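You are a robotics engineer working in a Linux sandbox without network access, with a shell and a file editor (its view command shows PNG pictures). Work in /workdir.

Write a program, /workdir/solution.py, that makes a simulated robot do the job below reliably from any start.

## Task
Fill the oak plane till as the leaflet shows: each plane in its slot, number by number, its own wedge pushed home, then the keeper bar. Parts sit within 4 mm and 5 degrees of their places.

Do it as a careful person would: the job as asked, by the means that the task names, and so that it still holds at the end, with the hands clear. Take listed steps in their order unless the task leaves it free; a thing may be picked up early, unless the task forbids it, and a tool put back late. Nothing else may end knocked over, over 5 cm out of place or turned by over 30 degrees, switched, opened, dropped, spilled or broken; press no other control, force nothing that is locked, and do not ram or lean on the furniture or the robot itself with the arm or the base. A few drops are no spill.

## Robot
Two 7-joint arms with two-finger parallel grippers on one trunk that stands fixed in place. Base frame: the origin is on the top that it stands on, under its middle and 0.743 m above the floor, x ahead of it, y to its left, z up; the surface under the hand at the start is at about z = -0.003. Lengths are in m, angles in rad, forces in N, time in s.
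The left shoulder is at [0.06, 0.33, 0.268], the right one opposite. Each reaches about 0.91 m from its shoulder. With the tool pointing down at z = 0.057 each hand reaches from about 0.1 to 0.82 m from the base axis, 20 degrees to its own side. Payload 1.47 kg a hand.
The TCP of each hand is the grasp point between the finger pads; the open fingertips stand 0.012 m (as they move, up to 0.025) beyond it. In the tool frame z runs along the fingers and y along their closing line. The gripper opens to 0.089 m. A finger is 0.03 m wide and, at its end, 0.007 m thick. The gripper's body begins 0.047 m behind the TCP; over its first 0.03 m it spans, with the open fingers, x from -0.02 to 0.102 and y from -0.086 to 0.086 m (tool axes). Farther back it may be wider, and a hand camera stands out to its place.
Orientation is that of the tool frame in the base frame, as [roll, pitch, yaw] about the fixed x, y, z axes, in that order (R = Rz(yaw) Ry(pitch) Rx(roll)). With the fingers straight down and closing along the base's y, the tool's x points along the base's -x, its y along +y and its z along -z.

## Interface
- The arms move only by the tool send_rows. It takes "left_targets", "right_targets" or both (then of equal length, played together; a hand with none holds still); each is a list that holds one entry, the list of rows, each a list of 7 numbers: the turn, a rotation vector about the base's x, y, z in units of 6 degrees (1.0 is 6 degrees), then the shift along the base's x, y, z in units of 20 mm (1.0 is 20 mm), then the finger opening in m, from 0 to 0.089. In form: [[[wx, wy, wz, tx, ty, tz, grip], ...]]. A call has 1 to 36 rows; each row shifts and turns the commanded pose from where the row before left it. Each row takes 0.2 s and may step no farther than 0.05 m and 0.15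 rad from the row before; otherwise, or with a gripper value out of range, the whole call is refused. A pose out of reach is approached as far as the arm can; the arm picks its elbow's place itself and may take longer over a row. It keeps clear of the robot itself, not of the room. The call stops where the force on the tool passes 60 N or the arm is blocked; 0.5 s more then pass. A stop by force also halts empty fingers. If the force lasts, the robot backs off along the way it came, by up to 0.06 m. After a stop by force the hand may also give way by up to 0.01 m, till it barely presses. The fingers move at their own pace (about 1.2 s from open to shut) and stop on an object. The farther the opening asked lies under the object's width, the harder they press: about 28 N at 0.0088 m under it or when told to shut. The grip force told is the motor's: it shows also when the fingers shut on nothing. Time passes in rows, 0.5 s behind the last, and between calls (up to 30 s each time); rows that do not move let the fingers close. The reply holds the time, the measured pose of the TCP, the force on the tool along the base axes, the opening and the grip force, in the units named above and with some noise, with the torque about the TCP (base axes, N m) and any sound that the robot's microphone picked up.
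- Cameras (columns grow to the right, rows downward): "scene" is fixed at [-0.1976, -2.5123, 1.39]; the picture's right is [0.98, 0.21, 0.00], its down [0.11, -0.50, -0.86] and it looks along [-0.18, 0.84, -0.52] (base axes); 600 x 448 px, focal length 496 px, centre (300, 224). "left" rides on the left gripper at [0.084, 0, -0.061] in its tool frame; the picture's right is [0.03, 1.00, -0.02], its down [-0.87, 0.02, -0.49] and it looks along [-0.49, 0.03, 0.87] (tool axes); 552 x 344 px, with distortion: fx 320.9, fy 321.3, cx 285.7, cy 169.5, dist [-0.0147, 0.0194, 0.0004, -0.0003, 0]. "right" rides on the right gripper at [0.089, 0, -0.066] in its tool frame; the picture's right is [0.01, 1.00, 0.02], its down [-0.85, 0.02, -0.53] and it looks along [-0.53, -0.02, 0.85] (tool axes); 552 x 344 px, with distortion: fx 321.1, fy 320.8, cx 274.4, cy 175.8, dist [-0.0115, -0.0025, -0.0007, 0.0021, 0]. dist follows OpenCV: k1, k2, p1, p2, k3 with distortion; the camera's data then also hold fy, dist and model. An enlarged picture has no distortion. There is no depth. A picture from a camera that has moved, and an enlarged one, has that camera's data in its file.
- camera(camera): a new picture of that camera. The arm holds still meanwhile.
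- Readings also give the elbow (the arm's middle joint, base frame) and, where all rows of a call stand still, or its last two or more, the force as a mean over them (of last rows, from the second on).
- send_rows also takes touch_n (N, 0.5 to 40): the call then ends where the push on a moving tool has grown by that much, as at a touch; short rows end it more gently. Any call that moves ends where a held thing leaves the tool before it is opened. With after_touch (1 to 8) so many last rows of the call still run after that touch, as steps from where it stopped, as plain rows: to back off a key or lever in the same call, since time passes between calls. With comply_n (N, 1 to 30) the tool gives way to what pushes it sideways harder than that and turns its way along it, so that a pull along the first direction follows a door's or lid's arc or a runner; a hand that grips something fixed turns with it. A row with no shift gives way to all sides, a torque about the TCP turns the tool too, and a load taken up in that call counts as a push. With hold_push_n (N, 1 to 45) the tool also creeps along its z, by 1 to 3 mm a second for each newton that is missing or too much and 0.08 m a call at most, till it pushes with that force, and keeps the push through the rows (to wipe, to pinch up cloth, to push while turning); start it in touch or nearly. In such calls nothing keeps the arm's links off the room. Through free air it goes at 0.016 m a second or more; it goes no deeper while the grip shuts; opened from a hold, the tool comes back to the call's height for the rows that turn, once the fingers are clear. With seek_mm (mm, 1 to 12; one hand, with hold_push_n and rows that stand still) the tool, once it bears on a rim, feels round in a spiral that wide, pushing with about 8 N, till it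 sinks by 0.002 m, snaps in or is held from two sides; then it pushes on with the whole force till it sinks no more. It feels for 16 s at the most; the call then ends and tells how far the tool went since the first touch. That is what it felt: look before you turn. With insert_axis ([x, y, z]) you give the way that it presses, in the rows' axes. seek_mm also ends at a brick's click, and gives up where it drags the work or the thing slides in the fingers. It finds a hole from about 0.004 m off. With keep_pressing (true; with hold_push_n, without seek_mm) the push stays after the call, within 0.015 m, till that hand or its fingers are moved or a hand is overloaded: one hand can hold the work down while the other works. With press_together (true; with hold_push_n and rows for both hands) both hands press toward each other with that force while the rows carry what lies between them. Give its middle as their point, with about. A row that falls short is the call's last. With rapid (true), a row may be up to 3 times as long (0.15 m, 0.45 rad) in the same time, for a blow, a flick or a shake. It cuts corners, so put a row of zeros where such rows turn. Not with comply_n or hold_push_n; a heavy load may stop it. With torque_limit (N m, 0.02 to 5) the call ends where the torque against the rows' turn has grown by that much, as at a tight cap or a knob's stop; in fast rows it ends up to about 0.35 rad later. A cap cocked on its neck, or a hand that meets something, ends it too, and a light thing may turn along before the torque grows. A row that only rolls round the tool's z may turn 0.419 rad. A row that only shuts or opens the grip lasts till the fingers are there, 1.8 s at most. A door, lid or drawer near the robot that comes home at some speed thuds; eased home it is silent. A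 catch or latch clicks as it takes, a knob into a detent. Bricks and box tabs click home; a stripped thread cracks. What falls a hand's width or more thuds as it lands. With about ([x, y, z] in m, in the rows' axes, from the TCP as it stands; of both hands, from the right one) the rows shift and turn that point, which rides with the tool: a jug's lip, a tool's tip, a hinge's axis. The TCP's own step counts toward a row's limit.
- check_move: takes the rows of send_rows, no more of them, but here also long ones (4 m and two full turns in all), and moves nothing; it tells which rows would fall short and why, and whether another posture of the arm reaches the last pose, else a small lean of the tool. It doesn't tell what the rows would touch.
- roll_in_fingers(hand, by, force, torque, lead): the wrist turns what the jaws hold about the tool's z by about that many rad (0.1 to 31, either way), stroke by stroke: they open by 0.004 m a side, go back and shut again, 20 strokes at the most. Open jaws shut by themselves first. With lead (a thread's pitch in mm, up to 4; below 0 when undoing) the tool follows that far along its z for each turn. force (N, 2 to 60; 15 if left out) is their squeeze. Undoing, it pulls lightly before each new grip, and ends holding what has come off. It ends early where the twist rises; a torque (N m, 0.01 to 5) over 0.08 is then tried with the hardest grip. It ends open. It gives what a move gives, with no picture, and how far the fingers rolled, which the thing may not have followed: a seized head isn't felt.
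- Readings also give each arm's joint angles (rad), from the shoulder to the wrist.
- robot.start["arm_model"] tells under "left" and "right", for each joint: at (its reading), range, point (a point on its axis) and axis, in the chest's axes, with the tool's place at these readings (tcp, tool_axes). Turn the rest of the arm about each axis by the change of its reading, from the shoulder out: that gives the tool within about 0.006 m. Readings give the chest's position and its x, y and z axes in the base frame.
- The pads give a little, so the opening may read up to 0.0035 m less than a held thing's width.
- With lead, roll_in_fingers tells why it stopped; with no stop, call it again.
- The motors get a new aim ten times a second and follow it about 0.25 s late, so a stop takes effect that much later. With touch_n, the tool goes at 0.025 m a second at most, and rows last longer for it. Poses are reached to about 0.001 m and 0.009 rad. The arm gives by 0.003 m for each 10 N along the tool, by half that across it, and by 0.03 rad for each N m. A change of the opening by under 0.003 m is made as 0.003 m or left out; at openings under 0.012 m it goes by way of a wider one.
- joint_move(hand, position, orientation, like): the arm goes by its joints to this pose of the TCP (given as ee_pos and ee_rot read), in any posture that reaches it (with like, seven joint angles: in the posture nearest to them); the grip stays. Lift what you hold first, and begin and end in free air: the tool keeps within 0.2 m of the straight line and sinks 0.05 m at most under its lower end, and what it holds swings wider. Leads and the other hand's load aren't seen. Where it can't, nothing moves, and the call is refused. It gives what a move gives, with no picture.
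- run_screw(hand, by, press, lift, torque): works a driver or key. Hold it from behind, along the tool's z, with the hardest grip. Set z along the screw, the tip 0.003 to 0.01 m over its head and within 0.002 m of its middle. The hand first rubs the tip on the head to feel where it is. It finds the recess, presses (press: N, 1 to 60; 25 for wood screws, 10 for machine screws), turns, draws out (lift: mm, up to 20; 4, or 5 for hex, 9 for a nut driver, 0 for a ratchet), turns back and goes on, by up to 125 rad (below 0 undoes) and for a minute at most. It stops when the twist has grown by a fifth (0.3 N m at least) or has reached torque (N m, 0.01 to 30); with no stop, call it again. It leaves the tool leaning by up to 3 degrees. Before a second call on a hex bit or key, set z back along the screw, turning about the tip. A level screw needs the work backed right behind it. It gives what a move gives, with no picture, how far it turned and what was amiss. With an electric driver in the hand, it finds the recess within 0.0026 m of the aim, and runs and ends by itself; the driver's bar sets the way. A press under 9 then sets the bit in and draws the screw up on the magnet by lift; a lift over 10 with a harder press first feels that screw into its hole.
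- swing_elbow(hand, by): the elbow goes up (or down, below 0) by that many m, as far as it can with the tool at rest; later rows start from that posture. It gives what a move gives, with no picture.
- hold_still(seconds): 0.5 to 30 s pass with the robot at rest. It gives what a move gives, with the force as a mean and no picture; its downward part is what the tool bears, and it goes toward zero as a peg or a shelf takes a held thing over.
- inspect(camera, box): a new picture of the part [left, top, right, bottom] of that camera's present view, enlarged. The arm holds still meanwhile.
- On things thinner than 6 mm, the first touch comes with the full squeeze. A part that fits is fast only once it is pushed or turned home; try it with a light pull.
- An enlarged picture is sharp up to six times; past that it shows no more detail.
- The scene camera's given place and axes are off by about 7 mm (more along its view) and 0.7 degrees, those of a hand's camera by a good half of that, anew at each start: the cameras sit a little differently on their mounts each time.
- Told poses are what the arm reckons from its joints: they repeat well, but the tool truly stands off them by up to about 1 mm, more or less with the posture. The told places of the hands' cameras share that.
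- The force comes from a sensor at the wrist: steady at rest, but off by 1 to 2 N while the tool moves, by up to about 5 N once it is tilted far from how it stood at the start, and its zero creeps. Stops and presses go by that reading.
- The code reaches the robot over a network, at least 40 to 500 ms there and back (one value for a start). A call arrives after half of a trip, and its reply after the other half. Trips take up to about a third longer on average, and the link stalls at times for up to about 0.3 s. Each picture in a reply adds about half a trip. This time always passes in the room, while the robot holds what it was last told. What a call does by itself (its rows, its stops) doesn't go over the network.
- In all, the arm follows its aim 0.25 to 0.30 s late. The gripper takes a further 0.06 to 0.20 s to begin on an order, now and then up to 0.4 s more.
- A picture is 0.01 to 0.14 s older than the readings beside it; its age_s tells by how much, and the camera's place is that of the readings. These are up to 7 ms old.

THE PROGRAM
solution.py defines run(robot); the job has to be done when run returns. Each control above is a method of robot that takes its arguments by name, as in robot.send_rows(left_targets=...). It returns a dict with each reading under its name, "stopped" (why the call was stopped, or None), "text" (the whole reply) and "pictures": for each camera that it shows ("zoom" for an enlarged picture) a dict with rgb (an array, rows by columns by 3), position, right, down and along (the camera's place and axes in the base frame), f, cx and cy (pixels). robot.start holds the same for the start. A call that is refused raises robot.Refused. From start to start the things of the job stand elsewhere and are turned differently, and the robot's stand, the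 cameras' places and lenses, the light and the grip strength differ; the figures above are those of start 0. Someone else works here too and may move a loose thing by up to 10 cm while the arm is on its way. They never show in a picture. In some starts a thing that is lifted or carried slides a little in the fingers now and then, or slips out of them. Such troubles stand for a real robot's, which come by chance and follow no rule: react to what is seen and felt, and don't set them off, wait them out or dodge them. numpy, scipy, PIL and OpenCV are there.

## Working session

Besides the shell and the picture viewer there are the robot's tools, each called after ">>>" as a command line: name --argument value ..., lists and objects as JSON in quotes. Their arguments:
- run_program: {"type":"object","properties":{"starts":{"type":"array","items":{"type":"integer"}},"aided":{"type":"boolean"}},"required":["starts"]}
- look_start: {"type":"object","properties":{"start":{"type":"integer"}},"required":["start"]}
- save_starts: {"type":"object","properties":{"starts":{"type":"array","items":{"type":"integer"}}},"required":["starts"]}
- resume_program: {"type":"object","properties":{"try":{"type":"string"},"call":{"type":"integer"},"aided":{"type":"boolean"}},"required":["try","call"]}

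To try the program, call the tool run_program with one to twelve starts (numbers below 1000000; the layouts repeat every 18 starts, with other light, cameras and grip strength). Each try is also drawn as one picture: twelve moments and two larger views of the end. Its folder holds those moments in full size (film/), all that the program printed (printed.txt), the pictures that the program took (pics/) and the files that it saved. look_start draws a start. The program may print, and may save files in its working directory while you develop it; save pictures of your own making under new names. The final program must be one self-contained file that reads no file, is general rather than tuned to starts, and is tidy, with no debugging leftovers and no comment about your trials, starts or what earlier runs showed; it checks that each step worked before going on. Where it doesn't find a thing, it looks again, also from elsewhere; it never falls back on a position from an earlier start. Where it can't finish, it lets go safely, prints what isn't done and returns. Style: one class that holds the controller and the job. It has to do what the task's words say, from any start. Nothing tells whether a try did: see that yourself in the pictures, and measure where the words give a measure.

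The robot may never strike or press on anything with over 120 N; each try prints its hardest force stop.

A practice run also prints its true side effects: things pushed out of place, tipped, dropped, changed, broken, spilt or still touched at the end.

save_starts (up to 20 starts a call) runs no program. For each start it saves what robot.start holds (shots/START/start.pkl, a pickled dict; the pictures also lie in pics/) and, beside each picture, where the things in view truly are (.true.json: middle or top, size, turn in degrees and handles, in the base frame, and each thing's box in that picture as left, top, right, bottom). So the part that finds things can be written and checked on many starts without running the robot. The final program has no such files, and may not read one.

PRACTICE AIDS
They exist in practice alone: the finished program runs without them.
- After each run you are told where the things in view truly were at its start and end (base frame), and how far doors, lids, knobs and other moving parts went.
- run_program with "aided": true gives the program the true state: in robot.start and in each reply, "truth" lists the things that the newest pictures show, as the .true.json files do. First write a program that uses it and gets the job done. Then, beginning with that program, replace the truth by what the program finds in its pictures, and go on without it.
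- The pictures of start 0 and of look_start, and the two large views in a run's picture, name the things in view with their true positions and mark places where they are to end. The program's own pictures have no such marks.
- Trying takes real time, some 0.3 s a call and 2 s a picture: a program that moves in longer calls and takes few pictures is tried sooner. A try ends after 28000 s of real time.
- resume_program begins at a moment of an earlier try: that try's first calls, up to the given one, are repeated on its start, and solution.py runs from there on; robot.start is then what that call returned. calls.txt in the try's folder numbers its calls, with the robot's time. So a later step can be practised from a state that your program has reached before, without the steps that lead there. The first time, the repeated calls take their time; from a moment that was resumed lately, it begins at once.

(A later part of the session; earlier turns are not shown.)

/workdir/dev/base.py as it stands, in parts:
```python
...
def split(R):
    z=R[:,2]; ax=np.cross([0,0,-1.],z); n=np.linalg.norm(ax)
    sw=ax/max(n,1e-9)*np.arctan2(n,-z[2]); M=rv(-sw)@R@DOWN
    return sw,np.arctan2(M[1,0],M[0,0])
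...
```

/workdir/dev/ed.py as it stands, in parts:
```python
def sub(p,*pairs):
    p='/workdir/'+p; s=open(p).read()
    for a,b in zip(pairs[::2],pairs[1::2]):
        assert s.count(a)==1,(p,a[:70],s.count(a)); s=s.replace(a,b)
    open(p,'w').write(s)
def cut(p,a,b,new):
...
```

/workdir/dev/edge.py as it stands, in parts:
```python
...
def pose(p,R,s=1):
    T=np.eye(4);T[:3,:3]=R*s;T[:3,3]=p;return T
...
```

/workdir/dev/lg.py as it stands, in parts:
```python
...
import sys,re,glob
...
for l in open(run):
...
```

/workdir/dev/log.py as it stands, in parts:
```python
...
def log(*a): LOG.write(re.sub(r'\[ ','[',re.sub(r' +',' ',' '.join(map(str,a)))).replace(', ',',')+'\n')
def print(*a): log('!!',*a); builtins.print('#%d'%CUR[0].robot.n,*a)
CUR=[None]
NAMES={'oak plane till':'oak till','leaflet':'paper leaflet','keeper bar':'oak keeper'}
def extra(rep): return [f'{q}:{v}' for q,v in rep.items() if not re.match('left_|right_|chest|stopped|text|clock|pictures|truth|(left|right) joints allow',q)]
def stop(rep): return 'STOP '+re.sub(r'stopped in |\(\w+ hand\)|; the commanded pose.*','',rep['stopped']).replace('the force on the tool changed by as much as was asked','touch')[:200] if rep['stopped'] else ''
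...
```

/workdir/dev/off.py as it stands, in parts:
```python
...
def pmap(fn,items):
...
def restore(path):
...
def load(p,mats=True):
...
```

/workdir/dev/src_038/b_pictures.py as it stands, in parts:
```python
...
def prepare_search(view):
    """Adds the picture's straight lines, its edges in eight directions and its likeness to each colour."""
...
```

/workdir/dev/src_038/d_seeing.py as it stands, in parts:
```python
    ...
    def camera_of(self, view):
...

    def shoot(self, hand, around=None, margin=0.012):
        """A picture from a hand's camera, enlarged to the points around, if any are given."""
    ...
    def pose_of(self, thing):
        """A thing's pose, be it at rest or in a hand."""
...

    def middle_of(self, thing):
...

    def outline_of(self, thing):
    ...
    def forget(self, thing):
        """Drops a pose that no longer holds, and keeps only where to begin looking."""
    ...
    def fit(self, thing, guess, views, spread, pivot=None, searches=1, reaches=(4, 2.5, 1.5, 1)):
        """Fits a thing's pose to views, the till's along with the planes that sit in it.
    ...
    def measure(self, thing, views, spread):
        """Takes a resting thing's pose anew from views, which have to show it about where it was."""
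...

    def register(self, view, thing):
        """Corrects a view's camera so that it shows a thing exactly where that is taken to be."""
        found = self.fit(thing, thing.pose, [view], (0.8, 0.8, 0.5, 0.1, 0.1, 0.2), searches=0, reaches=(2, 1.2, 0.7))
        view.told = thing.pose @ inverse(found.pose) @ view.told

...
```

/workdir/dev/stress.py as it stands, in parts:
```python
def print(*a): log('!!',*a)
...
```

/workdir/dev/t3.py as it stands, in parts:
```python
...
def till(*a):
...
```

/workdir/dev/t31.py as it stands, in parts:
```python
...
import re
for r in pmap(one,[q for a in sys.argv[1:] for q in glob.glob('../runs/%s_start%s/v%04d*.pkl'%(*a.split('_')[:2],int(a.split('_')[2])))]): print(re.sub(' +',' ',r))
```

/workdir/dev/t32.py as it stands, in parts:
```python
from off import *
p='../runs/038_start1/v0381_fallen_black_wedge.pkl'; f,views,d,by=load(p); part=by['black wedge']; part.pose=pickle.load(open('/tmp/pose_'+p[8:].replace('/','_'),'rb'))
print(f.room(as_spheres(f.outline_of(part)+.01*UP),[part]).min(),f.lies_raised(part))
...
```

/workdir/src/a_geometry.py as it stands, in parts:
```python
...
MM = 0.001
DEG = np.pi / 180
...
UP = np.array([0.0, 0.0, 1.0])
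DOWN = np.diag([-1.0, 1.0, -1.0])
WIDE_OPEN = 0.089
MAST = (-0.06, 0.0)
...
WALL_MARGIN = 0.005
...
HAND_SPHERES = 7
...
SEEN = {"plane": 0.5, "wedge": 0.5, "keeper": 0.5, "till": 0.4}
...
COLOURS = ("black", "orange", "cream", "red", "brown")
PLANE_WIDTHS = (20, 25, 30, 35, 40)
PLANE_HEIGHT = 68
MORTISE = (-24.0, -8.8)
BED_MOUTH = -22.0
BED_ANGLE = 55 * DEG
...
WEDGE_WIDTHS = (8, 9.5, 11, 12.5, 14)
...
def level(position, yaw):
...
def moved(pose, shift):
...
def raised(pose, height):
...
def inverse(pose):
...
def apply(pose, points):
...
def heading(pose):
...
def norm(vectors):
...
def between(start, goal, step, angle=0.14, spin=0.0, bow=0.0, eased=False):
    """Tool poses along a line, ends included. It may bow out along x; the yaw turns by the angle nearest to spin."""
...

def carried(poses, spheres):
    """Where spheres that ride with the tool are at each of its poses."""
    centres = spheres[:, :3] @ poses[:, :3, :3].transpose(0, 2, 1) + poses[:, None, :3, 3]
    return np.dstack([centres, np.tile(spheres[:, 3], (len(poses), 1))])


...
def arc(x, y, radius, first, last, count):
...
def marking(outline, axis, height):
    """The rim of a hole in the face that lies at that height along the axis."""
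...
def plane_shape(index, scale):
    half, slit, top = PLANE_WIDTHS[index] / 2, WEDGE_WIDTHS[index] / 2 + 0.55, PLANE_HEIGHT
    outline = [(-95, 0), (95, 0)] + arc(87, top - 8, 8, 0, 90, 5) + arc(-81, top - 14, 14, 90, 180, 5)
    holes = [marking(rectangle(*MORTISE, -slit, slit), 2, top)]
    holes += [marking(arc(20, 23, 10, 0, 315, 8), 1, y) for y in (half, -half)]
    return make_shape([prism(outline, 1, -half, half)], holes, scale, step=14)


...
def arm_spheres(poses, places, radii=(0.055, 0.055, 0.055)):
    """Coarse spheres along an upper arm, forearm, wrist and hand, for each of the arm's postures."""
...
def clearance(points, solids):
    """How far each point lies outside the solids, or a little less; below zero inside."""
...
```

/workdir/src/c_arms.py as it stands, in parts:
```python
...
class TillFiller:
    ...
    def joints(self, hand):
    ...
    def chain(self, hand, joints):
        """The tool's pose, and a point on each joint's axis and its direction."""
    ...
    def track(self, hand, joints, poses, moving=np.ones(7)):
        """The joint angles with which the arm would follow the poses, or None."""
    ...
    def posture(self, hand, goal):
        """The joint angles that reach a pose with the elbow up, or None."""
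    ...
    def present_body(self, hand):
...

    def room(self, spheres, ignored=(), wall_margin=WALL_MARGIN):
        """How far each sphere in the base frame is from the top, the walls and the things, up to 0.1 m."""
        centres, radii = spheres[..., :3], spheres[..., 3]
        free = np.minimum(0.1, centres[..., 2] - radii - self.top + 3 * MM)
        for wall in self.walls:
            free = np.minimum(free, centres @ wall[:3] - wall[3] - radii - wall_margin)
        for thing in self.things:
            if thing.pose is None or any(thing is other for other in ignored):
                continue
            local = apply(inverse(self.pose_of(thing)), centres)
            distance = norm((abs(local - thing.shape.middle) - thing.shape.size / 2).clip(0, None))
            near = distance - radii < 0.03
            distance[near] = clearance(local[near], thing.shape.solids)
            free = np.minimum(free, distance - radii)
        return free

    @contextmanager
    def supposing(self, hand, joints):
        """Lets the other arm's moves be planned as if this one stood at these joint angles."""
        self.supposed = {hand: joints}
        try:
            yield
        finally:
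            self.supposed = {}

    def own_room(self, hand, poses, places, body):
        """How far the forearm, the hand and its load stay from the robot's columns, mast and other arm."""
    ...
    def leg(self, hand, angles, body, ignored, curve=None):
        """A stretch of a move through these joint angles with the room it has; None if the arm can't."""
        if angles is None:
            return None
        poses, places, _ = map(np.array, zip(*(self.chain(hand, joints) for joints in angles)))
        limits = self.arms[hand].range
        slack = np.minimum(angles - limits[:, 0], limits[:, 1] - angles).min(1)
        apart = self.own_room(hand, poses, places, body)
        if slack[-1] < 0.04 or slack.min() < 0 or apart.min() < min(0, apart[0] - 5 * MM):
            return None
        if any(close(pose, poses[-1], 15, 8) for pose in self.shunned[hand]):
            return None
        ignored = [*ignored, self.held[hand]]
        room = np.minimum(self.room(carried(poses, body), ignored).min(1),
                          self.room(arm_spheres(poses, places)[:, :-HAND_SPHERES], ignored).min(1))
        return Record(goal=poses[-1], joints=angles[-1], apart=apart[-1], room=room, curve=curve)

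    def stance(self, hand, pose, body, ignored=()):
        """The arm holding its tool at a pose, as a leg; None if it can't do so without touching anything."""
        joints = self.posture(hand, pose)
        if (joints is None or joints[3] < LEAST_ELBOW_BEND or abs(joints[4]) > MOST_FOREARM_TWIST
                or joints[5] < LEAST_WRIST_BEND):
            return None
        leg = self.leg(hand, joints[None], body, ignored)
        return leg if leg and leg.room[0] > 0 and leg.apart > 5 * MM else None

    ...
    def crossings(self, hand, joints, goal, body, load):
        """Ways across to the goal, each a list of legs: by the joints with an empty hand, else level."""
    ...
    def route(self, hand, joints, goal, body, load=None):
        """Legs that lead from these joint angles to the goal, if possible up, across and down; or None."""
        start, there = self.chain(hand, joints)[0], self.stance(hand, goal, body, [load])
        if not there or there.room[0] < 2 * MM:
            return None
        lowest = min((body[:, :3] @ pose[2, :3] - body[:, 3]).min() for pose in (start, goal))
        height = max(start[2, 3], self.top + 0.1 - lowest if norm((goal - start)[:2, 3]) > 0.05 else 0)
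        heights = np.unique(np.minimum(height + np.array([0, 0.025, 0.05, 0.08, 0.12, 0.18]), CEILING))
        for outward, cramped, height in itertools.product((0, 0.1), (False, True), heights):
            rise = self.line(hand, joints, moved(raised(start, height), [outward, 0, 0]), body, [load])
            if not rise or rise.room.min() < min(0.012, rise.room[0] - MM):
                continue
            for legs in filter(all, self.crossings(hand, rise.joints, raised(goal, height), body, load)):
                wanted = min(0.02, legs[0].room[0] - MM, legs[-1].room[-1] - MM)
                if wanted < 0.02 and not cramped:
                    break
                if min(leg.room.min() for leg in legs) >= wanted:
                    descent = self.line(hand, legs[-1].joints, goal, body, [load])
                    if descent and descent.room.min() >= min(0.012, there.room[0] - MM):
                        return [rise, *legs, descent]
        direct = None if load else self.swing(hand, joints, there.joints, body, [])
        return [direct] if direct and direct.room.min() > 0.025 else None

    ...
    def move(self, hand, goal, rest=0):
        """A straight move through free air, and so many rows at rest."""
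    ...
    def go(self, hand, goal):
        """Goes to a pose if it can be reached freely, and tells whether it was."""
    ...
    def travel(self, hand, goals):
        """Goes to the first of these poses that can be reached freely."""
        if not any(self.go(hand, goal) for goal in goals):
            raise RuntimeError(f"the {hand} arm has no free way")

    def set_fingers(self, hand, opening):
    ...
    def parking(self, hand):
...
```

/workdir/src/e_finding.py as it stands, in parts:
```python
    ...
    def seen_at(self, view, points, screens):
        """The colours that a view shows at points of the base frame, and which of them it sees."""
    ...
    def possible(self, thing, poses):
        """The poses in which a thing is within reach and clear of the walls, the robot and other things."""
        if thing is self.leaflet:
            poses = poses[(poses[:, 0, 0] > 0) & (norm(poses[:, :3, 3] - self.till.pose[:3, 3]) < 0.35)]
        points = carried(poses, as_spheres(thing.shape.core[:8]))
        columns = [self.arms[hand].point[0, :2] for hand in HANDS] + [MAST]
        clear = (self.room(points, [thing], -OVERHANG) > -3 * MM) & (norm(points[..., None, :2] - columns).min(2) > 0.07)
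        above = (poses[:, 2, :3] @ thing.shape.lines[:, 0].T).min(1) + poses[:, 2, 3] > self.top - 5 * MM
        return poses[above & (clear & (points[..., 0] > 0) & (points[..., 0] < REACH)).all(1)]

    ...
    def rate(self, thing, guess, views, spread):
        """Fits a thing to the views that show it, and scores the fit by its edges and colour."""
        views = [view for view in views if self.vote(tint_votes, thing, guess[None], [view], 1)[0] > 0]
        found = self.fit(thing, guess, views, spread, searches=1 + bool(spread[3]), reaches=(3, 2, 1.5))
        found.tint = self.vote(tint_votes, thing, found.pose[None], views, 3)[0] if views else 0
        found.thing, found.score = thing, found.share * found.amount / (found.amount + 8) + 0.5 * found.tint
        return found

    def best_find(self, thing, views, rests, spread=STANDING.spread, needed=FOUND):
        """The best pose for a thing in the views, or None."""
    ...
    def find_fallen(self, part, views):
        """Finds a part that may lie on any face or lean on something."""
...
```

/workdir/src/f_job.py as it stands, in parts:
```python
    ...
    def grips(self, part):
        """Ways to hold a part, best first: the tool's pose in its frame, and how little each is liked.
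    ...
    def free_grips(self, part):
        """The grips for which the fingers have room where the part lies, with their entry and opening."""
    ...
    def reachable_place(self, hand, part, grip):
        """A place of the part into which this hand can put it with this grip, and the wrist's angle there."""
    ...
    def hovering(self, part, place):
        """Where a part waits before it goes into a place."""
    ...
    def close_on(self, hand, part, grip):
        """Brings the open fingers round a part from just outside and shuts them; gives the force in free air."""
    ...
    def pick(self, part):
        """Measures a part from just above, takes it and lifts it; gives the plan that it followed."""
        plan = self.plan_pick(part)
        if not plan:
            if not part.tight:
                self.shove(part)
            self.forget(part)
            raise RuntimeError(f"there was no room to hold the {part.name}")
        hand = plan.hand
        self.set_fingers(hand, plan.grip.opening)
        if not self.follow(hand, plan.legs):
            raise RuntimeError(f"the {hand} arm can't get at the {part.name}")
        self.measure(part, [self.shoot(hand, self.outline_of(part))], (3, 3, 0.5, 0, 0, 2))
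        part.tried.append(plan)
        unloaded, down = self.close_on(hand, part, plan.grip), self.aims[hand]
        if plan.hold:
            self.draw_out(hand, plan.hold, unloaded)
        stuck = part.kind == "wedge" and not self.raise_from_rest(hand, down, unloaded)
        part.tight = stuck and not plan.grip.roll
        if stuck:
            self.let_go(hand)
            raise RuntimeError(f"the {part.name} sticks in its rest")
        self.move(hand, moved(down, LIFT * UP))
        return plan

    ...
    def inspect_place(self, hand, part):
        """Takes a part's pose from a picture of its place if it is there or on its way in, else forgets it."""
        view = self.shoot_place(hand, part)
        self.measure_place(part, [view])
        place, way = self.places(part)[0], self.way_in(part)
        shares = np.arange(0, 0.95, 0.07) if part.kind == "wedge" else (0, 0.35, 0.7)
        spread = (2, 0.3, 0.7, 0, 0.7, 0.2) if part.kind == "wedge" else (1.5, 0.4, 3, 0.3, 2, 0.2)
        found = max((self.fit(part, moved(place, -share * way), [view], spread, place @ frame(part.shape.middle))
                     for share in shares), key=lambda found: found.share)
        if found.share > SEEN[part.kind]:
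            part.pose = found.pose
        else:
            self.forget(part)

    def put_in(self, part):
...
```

```bash
cd /workdir/dev && ls ../runs/042_start13/ | head -80 | tr '\n' ' '; cat > t34.py <<'E'
from off import *
f,views,d,by=load('../runs/042_start13/f0282_cream_plane.pkl',mats=False)
part=by['cream plane']; part.pose=d['result']
g=[g for g in f.grips(part) if g.what==(24,0,24,0,0)][0]
f.robot.width=g.width; g.opening=.046
f.close_on('left',part,g); f.move('left',moved(f.aims['left'],.04*UP))
t=f.reachable_place('left',part,g); over=f.hovering(part,t.place)@inverse(part.in_hand)
legs=f.route('left',f.joints('left'),over,f.present_body('left'),part)
for l in legs: print(l.curve,l.goal[:3,3],(l.room*1e3).round())
print(f.till.pose,f.walls)
E
python3 t34.py; cat see.py; grep -n "#288" ../runs/042_start13/log.txt
```

```text
c0033.pkl calls.txt f0053_black_plane.pkl f0070_brown_plane.pkl f0070_red_plane.pkl f0087_brown_plane.pkl f0087_red_plane.pkl f0119_brown_plane.pkl f0119_cream_plane.pkl f0119_red_plane.pkl f0138_brown_plane.pkl f0138_cream_plane.pkl f0138_red_plane.pkl f0142_black_plane.pkl f0156_brown_plane.pkl f0156_cream_plane.pkl f0156_red_plane.pkl f0160_black_plane.pkl f0173_brown_plane.pkl f0173_cream_plane.pkl f0173_red_plane.pkl f0177_black_plane.pkl f0191_brown_plane.pkl f0191_cream_plane.pkl f0191_red_plane.pkl f0195_black_plane.pkl f0204_orange_plane.pkl f0221_brown_plane.pkl f0225_orange_plane.pkl f0237_orange_plane.pkl f0251_oak_till.pkl f0251_orange_plane.pkl f0256_oak_till.pkl f0256_orange_plane.pkl f0261_cream_plane.pkl f0278_red_plane.pkl f0282_cream_plane.pkl f0294_cream_plane.pkl f0294_oak_till.pkl f0299_cream_plane.pkl f0299_oak_till.pkl f0303_red_plane.pkl f0320_brown_plane.pkl f0324_red_plane.pkl f0335_oak_till.pkl f0335_red_plane.pkl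 f0340_oak_till.pkl f0340_red_plane.pkl f0344_brown_plane.pkl f0365_brown_plane.pkl f0379_brown_plane.pkl f0394_brown_plane.pkl f0394_oak_till.pkl f0399_brown_plane.pkl f0399_oak_till.pkl f0405_orange_wedge.pkl f0423_brown_wedge.pkl f0423_red_wedge.pkl f0427_orange_wedge.pkl f0440_orange_wedge.pkl f0453_oak_till.pkl f0453_orange_plane.pkl f0453_orange_wedge.pkl f0456_oak_till.pkl f0456_orange_plane.pkl f0456_orange_wedge.pkl f0460_oak_till.pkl f0460_orange_plane.pkl f0460_orange_wedge.pkl f0473_oak_till.pkl f0473_orange_plane.pkl f0473_orange_wedge.pkl f0478_cream_wedge.pkl f0496_brown_wedge.pkl f0500_cream_wedge.pkl f0513_brown_wedge.pkl f0518_cream_wedge.pkl f0530_cream_wedge.pkl f0543_cream_plane.pkl f0543_cream_wedge.pkl {} [0.35 0.48 0.16] [-6. -6. -6. -6. -6. -6.]
{'bow': 0, 'spin': np.float64(-4.234593714413059)} [0.37 0.   0.16] [-6. 15. 27. 27. 27. 27. 27. 27. 27. 27. 27. 27. 27. 28. 28. 25.  5. -0.  5. 10.  5.  5.  5.  5.  5.  5.  5. -1.  0.  5.  5.  5.  5. 23.]
{} [0.37 0.   0.14] [23. 23. 23.]
[[ 1.    0.08  0.    0.34]
 [-0.08  1.    0.   -0.01]
 [ 0.    0.    1.   -0.01]
 [ 0.    0.    0.    1.  ]] [array([-0.08, -1.  , -0.  , -0.63]), array([-1.  ,  0.08, -0.  , -0.74])]
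"""see.py out cols scale pkl... : draws logged fits / views"""
from off import *
L=[]
for p in sys.argv[4:]:
    f,V,d,by=restore(p); placed=[]
    for v in V:
        if 'result' in d: placed.append((v,by[d['thing']].shape,inverse(f.camera_of(v))@d['result'],f.screens(v,by[d['thing']])))
        else:
            placed.append((v,f.keeper.shape,frame([9,9,9]),[]))
            placed+=[(v,t.shape,inverse(f.camera_of(v))@f.pose_of(t),f.screens(v,t)) for t in f.things if t.pose is not None]
    for im in draw(placed):
        im=np.ascontiguousarray(cv2.resize(im,None,fx=float(sys.argv[3]),fy=float(sys.argv[3]),interpolation=cv2.INTER_AREA)); cv2.putText(im,p.split('/')[-2][:3]+' '+os.path.basename(p)[:-4],(3,12),0,.4,(0,255,255)); L.append(im)
save(L,sys.argv[1],int(sys.argv[2]))
385:#288 789s l go<fetch 35 [368.1 -0.5 164.4] [-179.9 0. 175.8] F [-0.4,0.1,-3.2] M [-0.04,-0.15,-0.02] g 32.4 28 head pan,tilt:[0.052,1.058] stops so far:1,the hardest at 60 N
```

```bash
cd /workdir/dev && cat ed.py; cat > t35.py <<'E'
from off import *
def evidence(self,plane,pose,views):
    half, slit = PLANE_WIDTHS[plane.index] / 2, WEDGE_WIDTHS[plane.index] / 2
    holes=[((np.mean(MORTISE),0,PLANE_HEIGHT),(5,slit/2,0),UP)]+[((20,side*half,23),(6,0,6),(0,side,0)) for side in (1,-1)]
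    grid=np.array(list(itertools.product((-1,0,1),repeat=3)))
    out=[]
    for view in views:
        screens=self.screens(view,plane); eye=apply(inverse(pose),self.camera_of(view)[:3,3])
        for middle,size,normal in holes:
            hole=(middle+grid*size)
            spots=np.array([hole,hole*[-1,1,1],hole*[0,1,1]+[42,0,0],hole*[0,1,1]-[42,0,0]])*self.unit
            toward=eye-spots[0].mean(0)
            colours,seen=self.seen_at(view,apply(pose,spots),screens)
            if toward@normal>0.25*norm(toward) and seen[:2].all() and seen[2:].any():
                tones=np.log(colours+5); face=np.median(tones[2:][seen[2:]],axis=0)
                d=norm(tones[:2]-face).mean(1); out.append((int(normal[2]),round(float(d[0]-d[1]),2)))
    return out
def one(p):
    f,V,d,by=restore(p)
    if 'result' not in d: return []
    pl=by[d['thing']]
    return [(pl.colour,d['tag'],p[8:],evidence(f,pl,d['result'],V))]
P=sorted(glob.glob('../runs/030*/f*_plane.pkl')+glob.glob('../runs/042*/f*_plane.pkl')+glob.glob('../runs/02[0-9]*/f*_plane.pkl'))
print(len(P))
R=sum(pmap(one,P),[])
for c in COLOURS:
    for tag in ('pick','in_hand','seat','check_neighbours'):
        r=[x for x in R if x[0]==c and x[1]==tag]
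        top=[e[1] for x in r for e in x[3] if e[0]]; side=[e[1] for x in r for e in x[3] if not e[0]]
        q=lambda a:np.percentile(a,[0,5,50]) if a else ''
        print(c,tag,len(r),'none',sum(not x[3] for x in r),'top',q(top),'side',q(side))
for x in R:
    if x[1]!='measure_place' and x[3] and sum(e[1] for e in x[3])<.08: print(x)
E
time python3 t35.py
```

```text
def sub(p,*pairs):
    p='/workdir/'+p; s=open(p).read()
    for a,b in zip(pairs[::2],pairs[1::2]):
        assert s.count(a)==1,(p,a[:70],s.count(a)); s=s.replace(a,b)
    open(p,'w').write(s)
def cut(p,a,b,new):
    p='/workdir/'+p; s=open(p).read(); assert s.count(a)==1,(a,s.count(a)); i=s.index(a); j=s.index(b,i) if b else len(s); open(p,'w').write(s[:i]+new+s[j:])
A,B,C,D,E,F=('src/%s.py'%n for n in('a_geometry','b_pictures','c_arms','d_seeing','e_finding','f_job'))
490
black pick 21 none 4 top [0.69 1.01 2.16] side 
black in_hand 11 none 1 top [1.87 1.87 1.87] side [0.5  0.5  0.69]
black seat 10 none 0 top [1.16 1.22 1.81] side [0.81 0.81 0.81]
black check_neighbours 0 none 0 top  side 
orange pick 17 none 0 top [0.56 0.63 1.73] side [1.55 1.57 1.79]
orange in_hand 16 none 2 top [0.53 0.71 1.42] side [0.54 0.62 1.76]
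orange seat 11 none 0 top [0.64 0.93 1.57] side 
orange check_neighbours 4 none 0 top [0.83 0.97 1.54] side [0.26 0.31 0.56]
cream pick 18 none 0 top [-1.19 -0.07  0.9 ] side [3.16 3.16 3.16]
cream in_hand 13 none 1 top [-2.41 -1.16  1.46] side [-1.71 -0.18  1.71]
cream seat 12 none 0 top [-1.78 -0.61  1.4 ] side [-0.85 -0.85 -0.85]
cream check_neighbours 14 none 0 top [0.86 1.11 1.68] side [0.52 0.74 1.03]
red pick 22 none 0 top [0.3  0.47 1.37] side [1.16 1.22 1.81]
red in_hand 13 none 0 top [0.24 0.43 1.9 ] side [1.34 1.39 1.54]
red seat 12 none 0 top [1.04 1.21 1.56] side 
red check_neighbours 27 none 0 top [-1.53  1.36  2.36] side [-0.09 -0.01  1.02]
brown pick 19 none 0 top [0.53 0.55 1.19] side [2.33 2.4  3.07]
brown in_hand 15 none 3 top [-2.43 -1.82  2.44] side [0.58 0.6  1.49]
brown seat 12 none 0 top [0.57 0.77 1.34] side 
brown check_neighbours 31 none 0 top [0.19 0.76 1.92] side [-0.65 -0.35  0.55]
('cream', 'pick', '042_start13/f0282_cream_plane.pkl', [(1, -1.19)])
('cream', 'in_hand', '042_start13/f0294_cream_plane.pkl', [(1, -2.41), (0, -1.71)])
('cream', 'seat', '042_start13/f0299_cream_plane.pkl', [(1, -1.78), (0, -0.85)])
('brown', 'in_hand', '042_start2/f0317_brown_plane.pkl', [(1, -0.0), (0, 0.63), (1, -2.43)])
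real	0m13.994s
user	0m26.993s
sys	0m0.473s
```

```bash
cd /workdir && diff -rq src dev/src_038 | head; grep -n "keeps_room\|faces_about\|right_way" src/*.py; ls -la --time-style=full-iso src
```

```text
Files src/a_geometry.py and dev/src_038/a_geometry.py differ
Files src/c_arms.py and dev/src_038/c_arms.py differ
Files src/e_finding.py and dev/src_038/e_finding.py differ
Files src/f_job.py and dev/src_038/f_job.py differ
total 128
drwxr-xr-x 2 agent agent  4096 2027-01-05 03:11:07.255920797 +0000 .
drwxr-xr-x 9 agent agent  4096 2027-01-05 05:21:21.820119973 +0000 ..
-rw-r--r-- 1 agent agent 16111 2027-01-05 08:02:28.636790226 +0000 a_geometry.py
-rw-r--r-- 1 agent agent 13510 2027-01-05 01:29:09.385068441 +0000 b_pictures.py
-rw-r--r-- 1 agent agent 16628 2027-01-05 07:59:28.777287566 +0000 c_arms.py
-rw-r--r-- 1 agent agent  9568 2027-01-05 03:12:22.831882433 +0000 d_seeing.py
-rw-r--r-- 1 agent agent 14394 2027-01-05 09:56:09.003386570 +0000 e_finding.py
-rw-r--r-- 1 agent agent 37252 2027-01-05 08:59:14.743492556 +0000 f_job.py
```

```bash
cd /workdir && python3 dev/lg.py 042_8 280 310 190 | head -60
```

```text
#280 r swing swing_to<go [300.8 -289.6 218.7] dq 0.01 F [-0.7,-0.2,0.0] g 88.8
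 fit f0281_cream_wedge check_neighbours share 0.74 of 158 change [0.3 0.6 0.2 0. 0. 0.2] ERR [0.1 0.1 0.2] 0.1
 fit f0281_red_wedge check_neighbours share 0.78 of 163 change [0.4 0.3 0.1 0. 0. 0.2] ERR [0.6 -0.1 0. ] -0.8
 find black wedge 1.13 0.94 0.88 0.84 0.80 -> 0.88 (0.48 of 144; 0.85) [95.7 -259.4 -2. 0. 0. -28.2] ERR [1.6 -2.7 7.9] -8.2
 find black wedge 1.16 0.96 0.95 0.89 0.83 None
 fallen 34s [138.1 -282.2 8.9 0. 0. -28.2] true [0.138,-0.279,0.001] 160.0 90 [-0.003,0.005]
#282 r swing swing_to<go [137.6 -198.2 217.2] dq 0.02 F [-0.2,0.2,0.2] g 88.8
#283 r go<aim_camera 3 [137.9 -198.1 205.5] [179.8 7. 90.1] F [-0.4,0.1,0.5] g 88.8 0
#285 r go<aim_camera 11 [170. -372.3 205.3] [-179.8 -44.6 109.8] F [0.0,0.3,0.2] g 88.8 0
#286 r go<aim_camera 3 [170.3 -372.5 199.8] [180. -45.1 109.9] F [0.1,0.2,0.4] g 88.8 0
#288 r go<aim_camera 22 [221.5 -282.5 205.2] [-179.9 7.2 0. ] F [-0.5,0.2,0.3] g 88.8 0
 find black wedge 1.08 0.92 0.80 0.77 0.69 -> 0.80 (0.47 of 156; 0.70) [102.1 -276.9 1.9 -90. 0. -21.8] ERR [14.1 -0.4 0.9] -1.8
 find black wedge 1.09 0.92 0.92 0.85 0.81 -> 0.92 (0.56 of 152; 0.78) [90.5 -267.9 11.2 -134.1 4.6 -23.1] ERR [-0.7 -0.5 -1.3] -3.1
 fallen 50s [137.2 -279.2 -0.3 -134.1 4.6 -23.1] true [0.138,-0.279,0.001] 160.0 90 [-0.003,0.005]
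#290 r swing swing_to<go [270.2 -495.1 480. ] dq 0.00 F [-0.3,0.4,0.1] g 88.8
 grip NONE
 grip NONE
 grip NONE
 grip NONE
 grip NONE
 grip NONE
!! Trouble: there was no room to hold the black wedge.
== black wedge 2 #290
#291 r swing swing_to<go [136.8 -194.9 299.6] dq 0.02 F [0.0,0.1,0.4] g 88.8
#292 r go<aim_camera 5 [136.7 -195.3 205.4] [-180. 7.1 90.1] F [-0.4,0.1,0.8] g 88.8 0
#294 r swing swing_to<go [330. -198.3 204.7] dq 0.00 F [-0.1,-0.3,0.4] g 88.8
#295 r swing swing_to<go [329.9 -197.9 204.7] dq 0.03 F [-0.6,0.0,0.1] g 88.8
#296 r swing swing_to<go [136.6 -410.8 204.7] dq 0.07 F [0.2,-0.2,0.5] g 88.8
#297 r go<aim_camera 3 [136.4 -411. 175.5] [179.7 -57. 90.5] F [0.0,-0.1,0.9] g 88.8 0
!! Trouble: the right arm has no free way.
!! Trouble: the right arm has no free way.
!! Trouble: the right arm has no free way.
!! Trouble: the right arm has no free way.
!! Trouble: the right arm has no free way.
!! Trouble: the right arm has no free way.
== orange wedge 0 #298
!! Trouble: the right arm has no free way.
== orange wedge 1 #298
!! Trouble: the right arm has no free way.
== orange wedge 2 #298
!! Trouble: the right arm has no free way.
!! Trouble: the right arm has no free way.
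!! Trouble: the right arm has no free way.
!! Trouble: the right arm has no free way.
!! Trouble: the right arm has no free way.
!! Trouble: the right arm has no free way.
== cream wedge 0 #298
!! Trouble: the right arm has no free way.
== cream wedge 1 #298
!! Trouble: the right arm has no free way.
== cream wedge 2 #298
!! Trouble: the right arm has no free way.
!! Trouble: the right arm has no free way.
!! Trouble: the right arm has no free way.
!! Trouble: the right arm has no free way.
!! Trouble: the right arm has no free way.
!! Trouble: the right arm has no free way.
== red wedge 0 #298
!! Trouble: the right arm has no free way.
== red wedge 1 #298
```

```bash
cd /workdir/dev && cat > t36.py <<'E'
from off import *
f,views,d,by=load('../runs/042_start8/s0298.pkl',mats=False)
h='right'; q=f.joints(h); print(q,f.arms[h].range.T); body=f.present_body(h)
start=f.chain(h,q)[0]; print(f.posture(h,start))
for out in (0,.1):
  for H in (.18,.2,.23,.26,.3):
    a=f.track(h,q,between(start,moved(raised(start,H),[out,0,0]),.015))
    if a is None: print(out,H,'no track'); continue
    poses,places,_=map(np.array,zip(*(f.chain(h,j) for j in a)))
    l=f.leg(h,a,body,[]); print(out,H,a[-1],f.own_room(h,poses,places,body)*1e3,l and l.room*1e3)
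    if l:
        for legs in f.crossings(h,l.joints,f.parking(h)[0],body,None): print('   ',[x and round(x.room.min()*1e3) for x in legs],end='')
        print()
print([f.route(h,q,p,body) is not None for p in f.parking(h)])
E
python3 t36.py
```

```text
[-1.67 -0.33  0.35  2.67  0.26  1.78 -3.06] [[-3.05 -2.02 -3.05 -0.05 -3.05 -1.66 -3.05]
 [ 3.05  2.06  3.05  3.16  3.05  3.11  3.05]]
[-1.32 -0.31  0.    2.68  0.21  1.75 -2.97]
0 0.18 [-1.67 -0.34  0.34  2.67  0.26  1.79 -3.06] [5.54 6.48] None
0 0.2 [-1.67 -0.39  0.33  2.64  0.26  1.87 -3.06] [5.54 4.9  3.75] None
0 0.23 [-1.67 -0.44  0.32  2.59  0.25  1.97 -3.05] [5.54 4.93 4.04 5.68 4.83] None
0 0.26 [-1.67 -0.48  0.3   2.53  0.25  2.07 -3.05] [5.54 4.85 4.07 6.   4.56 4.19 6.51] None
0 0.3 [-1.67 -0.51  0.28  2.43  0.24  2.2  -3.04] [5.54 4.89 4.06 5.84 4.68 4.12 6.16 4.51 4.21 6.51] None
0.1 0.18 [-1.55 -0.21  0.51  2.55  0.49  1.73 -2.85] [ 5.54 11.65 19.69 28.06 37.32 47.61 58.68 70.34] None
0.1 0.2 [-1.55 -0.26  0.5   2.53  0.5   1.8  -2.85] [ 5.54 12.26 19.13 26.82 36.03 46.4  57.63 69.51] None
0.1 0.23 [-1.56 -0.32  0.48  2.48  0.5   1.9  -2.83] [ 5.54 11.38 16.6  23.1  31.22 40.6  50.69 59.68 69.56] None
0.1 0.26 [-1.56 -0.36  0.46  2.43  0.51  2.   -2.81] [ 5.54 10.17 14.64 21.09 28.94 35.58 42.83 51.42 61.08 70.34] None
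0.1 0.3 [-1.58 -0.41  0.44  2.34  0.51  2.12 -2.78] [ 5.54  8.89 12.19 17.85 23.63 28.04 34.34 42.2  47.76 54.5  62.51 71.58] None
[False, False, False, False]
```

```bash
cd /workdir && for d in runs/*/; do if [ -f $d/log.txt ] && ! grep -q DROP $d/log.txt; then n=$(grep -c '^== ' $d/log.txt); echo "$(basename $d) parts:$n $(grep -h '^!!' $d/log.txt | sed 's/!! Trouble: the //; s/!! //' | cut -c1-42 | uniq -c | tr -s ' ' | tr '\n' '|' | cut -c1-230)"; fi; done | tail -62
```

```text
011_start1 parts:0 
011_start10 parts:0 
011_start14 parts:0 
011_start2 parts:0 
014_start1 parts:14  1 left arm didn't get there: it fell short.| 1 Trouble: there is no way to hold the orang| 6 left arm can't swing there: it found no wa| 1 Not in place: orange wedge,cream wedge,red|
014_start2 parts:0 
014_start4 parts:13  2 right arm can't swing there: it found no w| 1 Trouble: there is no way to hold the black| 3 black wedge is nowhere to be seen.| 1 Trouble: there is no way to hold the black| 2 black wedge is nowhere to be seen.| 1 Not in place:
014_start7 parts:9  1 oak till isn't where it was.| 1 brown plane slipped out of the left hand.| 1 oak till isn't where it was.| 1 Trouble: there is no place to set the brow| 1 brown plane slipped out of the left hand.| 3 oak till isn't where it was
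016_start0 parts:11  1 The till is filled.|
016_start1 parts:12  1 cream plane slipped out of the left hand.| 1 The till is filled.|
016_start2 parts:13  1 fingers didn't get round the red plane.| 1 cream wedge isn't where it was.| 1 The till is filled.|
016_start3 parts:15  1 orange plane slipped out of the left hand.| 1 brown plane slipped out of the left hand.| 1 left arm didn't get there: stopped (left h| 1 brown plane slipped out of the left hand.| 1 The till is filled.|
017_start10 parts:18  7 fingers didn't get round the black plane.| 1 The till is filled.|
017_start4 parts:11  1 The till is filled.|
017_start5 parts:22  7 right arm has no free way.| 1 left arm has no free way.| 1 red wedge slipped out of the left hand.| 6 red wedge is nowhere to be seen.| 1 Not in place: red wedge,brown wedge,oak ke|
017_start6 parts:11  1 The till is filled.|
017_start7 parts:12  1 oak keeper slipped out of the right hand.| 1 The till is filled.|
017_start8 parts:11  1 The till is filled.|
017_start9 parts:13  5 left arm didn't get there: it fell short.| 1 black wedge doesn't sit in its place.| 2 black wedge is nowhere to be seen.| 1 Not in place: black wedge,orange wedge,cre|
018_start11 parts:10  1 cream plane slipped out of the left hand.| 7 Trouble: there is no way to hold the cream| 1 Not in place: cream plane,red plane,brown |
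018_start12 parts:20  3 right arm didn't get there: it fell short.| 8 left arm didn't get there: it fell short.| 1 Not in place: brown wedge,oak keeper.|
018_start13 parts:17  1 fingers didn't get round the brown wedge.| 1 brown plane isn't where it was.| 1 fingers didn't get round the brown wedge.| 4 Trouble: there is no way to hold the brown| 1 brown plane isn't where it was.| 1 Not in place: brown w
018_start14 parts:15  8 left arm didn't get there: it fell short.| 1 Not in place: cream wedge,red wedge,brown |
018_start15 parts:11  1 The till is filled.|
018_start16 parts:13  1 black wedge doesn't sit in its place.| 7 Trouble: there is no way to hold the black| 1 Not in place: black wedge,orange wedge,cre|
018_start17 parts:18  1 orange plane slipped out of the left hand.| 1 red plane slipped out of the left hand.| 1 orange wedge won't enter its mortise.| 1 left arm has no free way.| 1 cream wedge slipped out of the right hand.| 1 fingers didn't get rou
025_start12 parts:2 
026_start13 parts:8  8 brown wedge sticks in its rest.|
027_start13 parts:7  2 brown wedge sticks in its rest.| 1 left arm didn't get there: it fell short.| 1 brown wedge slipped out of the left hand.| 3 brown wedge sticks in its rest.| 1 Trouble: there was no room to hold the bro|
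030_start11 parts:11  1 The till is filled.|
030_start12 parts:14  1 orange wedge slipped out of the right hand| 7 Trouble: there was no room to hold the ora| 1 Not in place: orange wedge,cream wedge,red|
030_start14 parts:12  1 fingers didn't get round the red plane.| 1 The till is filled.|
030_start16 parts:11  1 The till is filled.|
030_start5 parts:17  1 fingers didn't get round the red plane.| 3 red wedge sticks in its rest.| 1 fingers didn't get round the red wedge.| 1 red wedge sticks in its rest.| 3 Trouble: there was no room to hold the red| 1 Not in place: red wedge,brown
030_start9 parts:12  1 fingers didn't get round the brown plane.| 1 The till is filled.|
031_start5 parts:0 
032_start5 parts:0 
033_start5 parts:0 
037_start13 parts:3  2 brown wedge sticks in its rest.| 6 Trouble: there is no place to set the brow|
039_start1 parts:4  1 Trouble: there was no room to hold the red| 1 red plane slipped out of the left hand.| 1 Trouble: there was no room to hold the red|
040_start1 parts:8  8 Trouble: there was no room to hold the bla|
041_start13 parts:4  1 brown wedge sticks in its rest.| 1 brown wedge won't enter its mortise.|
```

```bash
cd /workdir/dev && cat > e50.py <<'E'
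from ed import *
cut(C,'    def room(self','    @contextmanager','''    def rooms(self, spheres, ignored=(), wall_margin=WALL_MARGIN):
        """How far each sphere in the base frame is from each obstacle: the top, the walls and the things."""
        centres, radii = spheres[..., :3], spheres[..., 3]
        distances = [centres[..., 2] - self.top + 3 * MM] + [centres @ wall[:3] - wall[3] - wall_margin for wall in self.walls]
        for thing in self.things:
            if thing.pose is None or any(thing is other for other in ignored):
                continue
            local = apply(inverse(self.pose_of(thing)), centres)
            distance = norm((abs(local - thing.shape.middle) - thing.shape.size / 2).clip(0, None))
            near = distance - radii < 0.03
            distance[near] = clearance(local[near], thing.shape.solids)
            distances.append(distance)
        return np.array(distances) - radii

    def room(self, spheres, ignored=(), wall_margin=WALL_MARGIN):
        return self.rooms(spheres, ignored, wall_margin).min(0)

''')
sub(C,'''        if slack[-1] < 0.04 or slack.min() < 0 or apart.min() < min(0, apart[0] - 5 * MM):
''','''        if slack[-1] < 0.04 or slack.min() < min(0, slack[0] - 0.01) or apart.min() < min(0, apart[0] - 5 * MM):
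''','''        room = np.minimum(self.room(carried(poses, body), ignored).min(1),
                          self.room(arm_spheres(poses, places)[:, :-HAND_SPHERES], ignored).min(1))
''','''        spheres = np.hstack([carried(poses, body), arm_spheres(poses, places)[:, :-HAND_SPHERES]])
        room = self.rooms(spheres, [*ignored, self.held[hand]]).min(2).T
''','''        ignored = [*ignored, self.held[hand]]
''','',
'''with the room it has; None if the arm can't."""''','''with its room from each obstacle, or None."""''',
'leg and leg.room[0] > 0 and','leg and leg.room.min() > 0 and',
'there.room[0] < 2 * MM','there.room.min() < 2 * MM',
'''            if not rise or rise.room.min() < min(0.012, rise.room[0] - MM):''','''            if not rise or not roomy([rise], rise.room[0], 0.012):''',
'''                wanted = min(0.02, legs[0].room[0] - MM, legs[-1].room[-1] - MM)
                if wanted < 0.02 and not cramped:
                    break
                if min(leg.room.min() for leg in legs) >= wanted:
''','''                at_ends = np.minimum(legs[0].room[0], legs[-1].room[-1])
                if at_ends.min() < 0.021 and not cramped:
                    break
                if roomy(legs, at_ends, 0.02):
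''','descent.room.min() >= min(0.012, there.room[0] - MM)','roomy([descent], there.room[0], 0.012)',
'''        if not any(self.go(hand, goal) for goal in goals):
''','''        if not any(self.go(hand, goal) for goal in goals):
            self.shunned[hand].clear()
''')
sub(A,'''def carried(poses''','''def roomy(legs, at_ends, wanted):
    """Whether legs keep the wanted room from each obstacle.

    An obstacle that is nearer at their ends may stay so, and then half the room will do for the others.
    """
    least = np.minimum(at_ends - MM, np.clip(at_ends.min() - MM, wanted / 2, wanted))
    return all((leg.room >= least).all() for leg in legs)


def carried(poses''','''    holes += [marking(arc(20, 23, 10, 0, 315, 8), 1, y)''','''    holes += [marking(arc(*ESCAPEMENT, 10, 0, 315, 8), 1, y)''','BED_MOUTH = -22.0','ESCAPEMENT = (20, 23)\nBED_MOUTH = -22.0')
sub(E,'.min(2) > 0.07)','.min(2) > 0.05)',
'''        found.thing, found.score = thing, found.share * found.amount / (found.amount + 8) + 0.5 * found.tint
''','''        found.thing, found.score = thing, found.share * found.amount / (found.amount + 8) + 0.5 * found.tint
        if thing.kind == "plane" and self.faces_back(thing, found.pose, views):
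            found.pose = self.fit(thing, found.pose @ ABOUT, views, spread, searches=0, reaches=(2, 1.5)).pose
''')
sub(A,'WIDE_OPEN = 0.089','ABOUT = np.diag([-1.0, -1.0, 1.0, 1.0])\nWIDE_OPEN = 0.089')
sub(D,'''    def register(self''','''    def faces_back(self, plane, pose, views):
        """Whether the mortise and side holes show that a plane's heel is where the pose has its toe."""
        half, (x, z), evidence = PLANE_WIDTHS[plane.index] / 2, ESCAPEMENT, 0.0
        holes = [((np.mean(MORTISE), 0, PLANE_HEIGHT), (5, 2, 0), UP)]
        holes += [((x, side * half, z), (6, 0, 6), (0, side, 0)) for side in (1, -1)]
        for view, (middle, size, normal) in itertools.product(views, holes):
            hole = middle + np.array(list(itertools.product((-1, 0, 1), repeat=3))) * size
            beside = [hole * [0, 1, 1] + [along, 0, 0] for along in (42, -42)]
            spots = np.array([hole, hole * [-1, 1, 1], *beside]) * self.unit
            sight = apply(inverse(pose), self.camera_of(view)[:3, 3]) - spots[0, 0]
            colours, seen = self.seen_at(view, apply(pose, spots), self.screens(view, plane))
            if sight @ normal > 0.25 * norm(sight) and seen[:2].all() and seen[2:].any():
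                tones = np.log(colours + 5)
                here, mirrored = norm(tones[:2] - np.median(tones[2:][seen[2:]], axis=0)).mean(1)
                evidence += mirrored - here
        return evidence > 0.2

    def register(self''')
sub(F,'''        self.measure(part, [self.shoot(hand, self.outline_of(part))], (3, 3, 0.5, 0, 0, 2))
''','''        view = self.shoot(hand, self.outline_of(part))
        self.measure(part, [view], (3, 3, 0.5, 0, 0, 2))
        if part.kind == "plane" and self.faces_back(part, part.pose, [view]):
            part.pose = part.pose @ ABOUT
            raise RuntimeError(f"the {part.name} lies the other way round")
''','''        if found.share > SEEN[part.kind]:
            part.pose = found.pose
        else:
            self.forget(part)
''','''        if found.share <= SEEN[part.kind]:
            self.forget(part)
        elif part.kind == "plane" and self.faces_back(part, found.pose, [view]):
            part.pose = found.pose @ ABOUT
        else:
            part.pose = found.pose
''')
E
cp -r ../src src_042 && python3 e50.py && sed -i 's/(l.room\*1e3).round()/(l.room.min(1)*1e3).round(),(l.room[:,3:].min(1)*1e3).round()/' t34.py && python3 t34.py && python3 t36.py | tail -1
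cat > t37.py <<'E'
"""top view drawings of the fallen cases"""
from off import *
def one(p):
    f,views,d,by=load(p,mats=False); part=by[d['parts'][0]]; cache='/tmp/pose_'+p[8:].replace('/','_')
    if os.path.exists(cache): part.pose=pickle.load(open(cache,'rb'))
    else: f.find_fallen(part,[prepare_search(v) for v in views]); pickle.dump(part.pose,open(cache,'wb'))
    L=inverse(level(f.middle_of(part)*[1,1,0]+f.top*UP,heading(part.pose))); out=[p[8:]+' '+str((f.middle_of(part)*1e3).round())+str(Rotation.from_matrix(part.pose[:3,:3]).as_euler('xyz',degrees=True).round())]
    for t in f.parts:
        if t.pose is not None and norm(f.middle_of(t)-f.middle_of(part))<.2:
            o=apply(L,f.outline_of(t))*1e3; out.append('   %s x %.0f..%.0f y %.0f..%.0f z %.0f..%.0f yaw %.0f gap %.0f free %d'%(t.name,*np.c_[o.min(0),o.max(0)].ravel(),heading(L@t.pose)/DEG,1e3*clearance(apply(inverse(t.pose),f.outline_of(part)),t.shape.solids).min(),len(f.free_grips(t))))
    return '\n'.join(out)
for r in pmap(one,[q for a in sys.argv[1:] for q in glob.glob('../runs/%s_start%s/v%04d*.pkl'%(*a.split('_')[:2],int(a.split('_')[2])))]): print(r)
E
ls ../runs/042_start15/v* ../runs/042_start2/v0[01]* ../runs/042_start17/v0[01]*; python3 t37.py 042_2_112 042_13_70 042_13_138 042_17_70 042_17_97
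```

```text
{} [0.35 0.48 0.19] [-6. -6. -6. -6. -6. -6. -6.] [ 7.  7.  7. 10. 24. 39. 53.]
{'bow': -0.07, 'spin': np.float64(-4.234592324171299)} [0.37 0.   0.19] [-6. 13. 35. 52. 52. 52. 52. 52. 52. 52. 52. 52. 53. 53. 53. 52. 30. 31. 33. 39. 35. 30. 30. 30. 30. 30. 30. 30. 30. 30. 20. 22. 23. 30. 30. 31. 36.] [53. 52. 52. 52. 52. 52. 52. 52. 52. 52. 52. 52. 53. 53. 53. 52. 30. 31. 33. 39. 35. 30. 30. 30. 30. 30. 30. 30. 30. 30. 20. 22. 23. 30. 30. 31. 36.]
{} [0.37 0.   0.14] [36. 23. 23. 23. 23.] [36. 23. 23. 23. 23.]
[[ 1.    0.08  0.    0.34]
 [-0.08  1.    0.   -0.01]
 [ 0.    0.    1.   -0.01]
 [ 0.    0.    0.    1.  ]] [array([-0.08, -1.  , -0.  , -0.63]), array([-1.  ,  0.08, -0.  , -0.74])]
[True, True, True, True]
../runs/042_start15/v0033_black_plane.pkl
../runs/042_start15/v0033_black_wedge.pkl
../runs/042_start15/v0048_black_wedge.pkl
../runs/042_start15/v0070_fallen_black_plane.pkl
../runs/042_start15/v0087_fallen_black_plane.pkl
../runs/042_start17/v0033_black_plane.pkl
../runs/042_start17/v0033_black_wedge.pkl
../runs/042_start17/v0048_black_wedge.pkl
../runs/042_start17/v0070_fallen_black_plane.pkl
../runs/042_start17/v0088_fallen_black_plane.pkl
../runs/042_start17/v0097_fallen_black_plane.pkl
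../runs/042_start17/v0106_fallen_black_plane.pkl
../runs/042_start17/v0115_fallen_black_plane.pkl
../runs/042_start17/v0124_fallen_black_plane.pkl
../runs/042_start17/v0133_fallen_black_plane.pkl
../runs/042_start17/v0155_fallen_orange_plane.pkl
../runs/042_start17/v0196_fallen_cream_plane.pkl
../runs/042_start2/v0033_black_plane.pkl
../runs/042_start2/v0033_black_wedge.pkl
../runs/042_start2/v0049_black_wedge.pkl
../runs/042_start2/v0071_fallen_black_plane.pkl
../runs/042_start2/v0112_fallen_orange_plane.pkl
../runs/042_start2/v0121_fallen_orange_plane.pkl
../runs/042_start2/v0130_fallen_orange_plane.pkl
../runs/042_start2/v0139_fallen_orange_plane.pkl
../runs/042_start2/v0148_fallen_orange_plane.pkl
../runs/042_start2/v0157_fallen_orange_plane.pkl
../runs/042_start2/v0166_fallen_orange_plane.pkl
../runs/042_start2/v0188_fallen_cream_plane.pkl
042_start2/v0112_fallen_orange_plane.pkl [293. 345.  11.][  90.    0. -179.]
   black plane x -105..73 y 156..190 z 18..82 yaw -175 gap 126 free 356
   orange plane x -88..88 y -32..32 z -0..23 yaw -0 gap -0 free 0
   cream plane x -122..55 y -128..-97 z -0..63 yaw -179 gap 65 free 440
   red plane x -69..110 y 64..138 z -1..63 yaw 14 gap 28 free 440
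   brown plane x -120..58 y -75..-32 z -0..63 yaw 178 gap 2 free 440
042_start13/v0070_fallen_black_plane.pkl [350. 335.  30.][-25.   0.   6.]
   black plane x -102..102 y -25..25 z -1..75 yaw 0 gap -0 free 0
   orange plane x -183..20 y -166..-83 z -0..73 yaw -16 gap 78 free 440
   cream plane x -90..84 y 87..247 z 0..73 yaw 42 gap 49 free 300
   red plane x -88..116 y 25..63 z -1..72 yaw 0 gap -0 free 0
   brown plane x -79..129 y -127..-39 z -1..72 yaw -13 gap 13 free 439
042_start13/v0138_fallen_black_plane.pkl [281. 319.   3.][-90.   0.   6.]
   black plane x -102..102 y -37..37 z -0..21 yaw -0 gap -0 free 176
   orange plane x -111..92 y -157..-76 z -0..73 yaw -16 gap 39 free 440
   cream plane x -21..152 y 95..255 z -0..73 yaw 42 gap 42 free 300
   red plane x -19..186 y 40..79 z -0..73 yaw 0 gap 4 free 440
   brown plane x -8..200 y -115..-37 z -1..72 yaw -10 gap 2 free 440
042_start17/v0070_fallen_black_plane.pkl [331. 278.  27.][  0.   0. 166.]
   black plane x -98..98 y -10..10 z -0..70 yaw 0 gap -0 free 0
   cream plane x -114..86 y -146..-86 z -0..70 yaw -171 gap 72 free 440
   red plane x -123..77 y 63..125 z -2..69 yaw 7 gap 55 free 309
   brown plane x -76..122 y -59..-15 z -0..70 yaw 1 gap 5 free 0
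042_start17/v0097_fallen_black_plane.pkl [324. 259.   2.][-90.   0. 167.]
   black plane x -98..98 y -35..35 z -0..20 yaw 0 gap -0 free 0
   cream plane x -117..82 y -164..-106 z -0..70 yaw -172 gap 67 free 440
   red plane x -124..76 y 45..104 z -1..69 yaw 7 gap 14 free 309
   brown plane x -79..118 y -78..-36 z -0..70 yaw -0 gap 1 free 440
```

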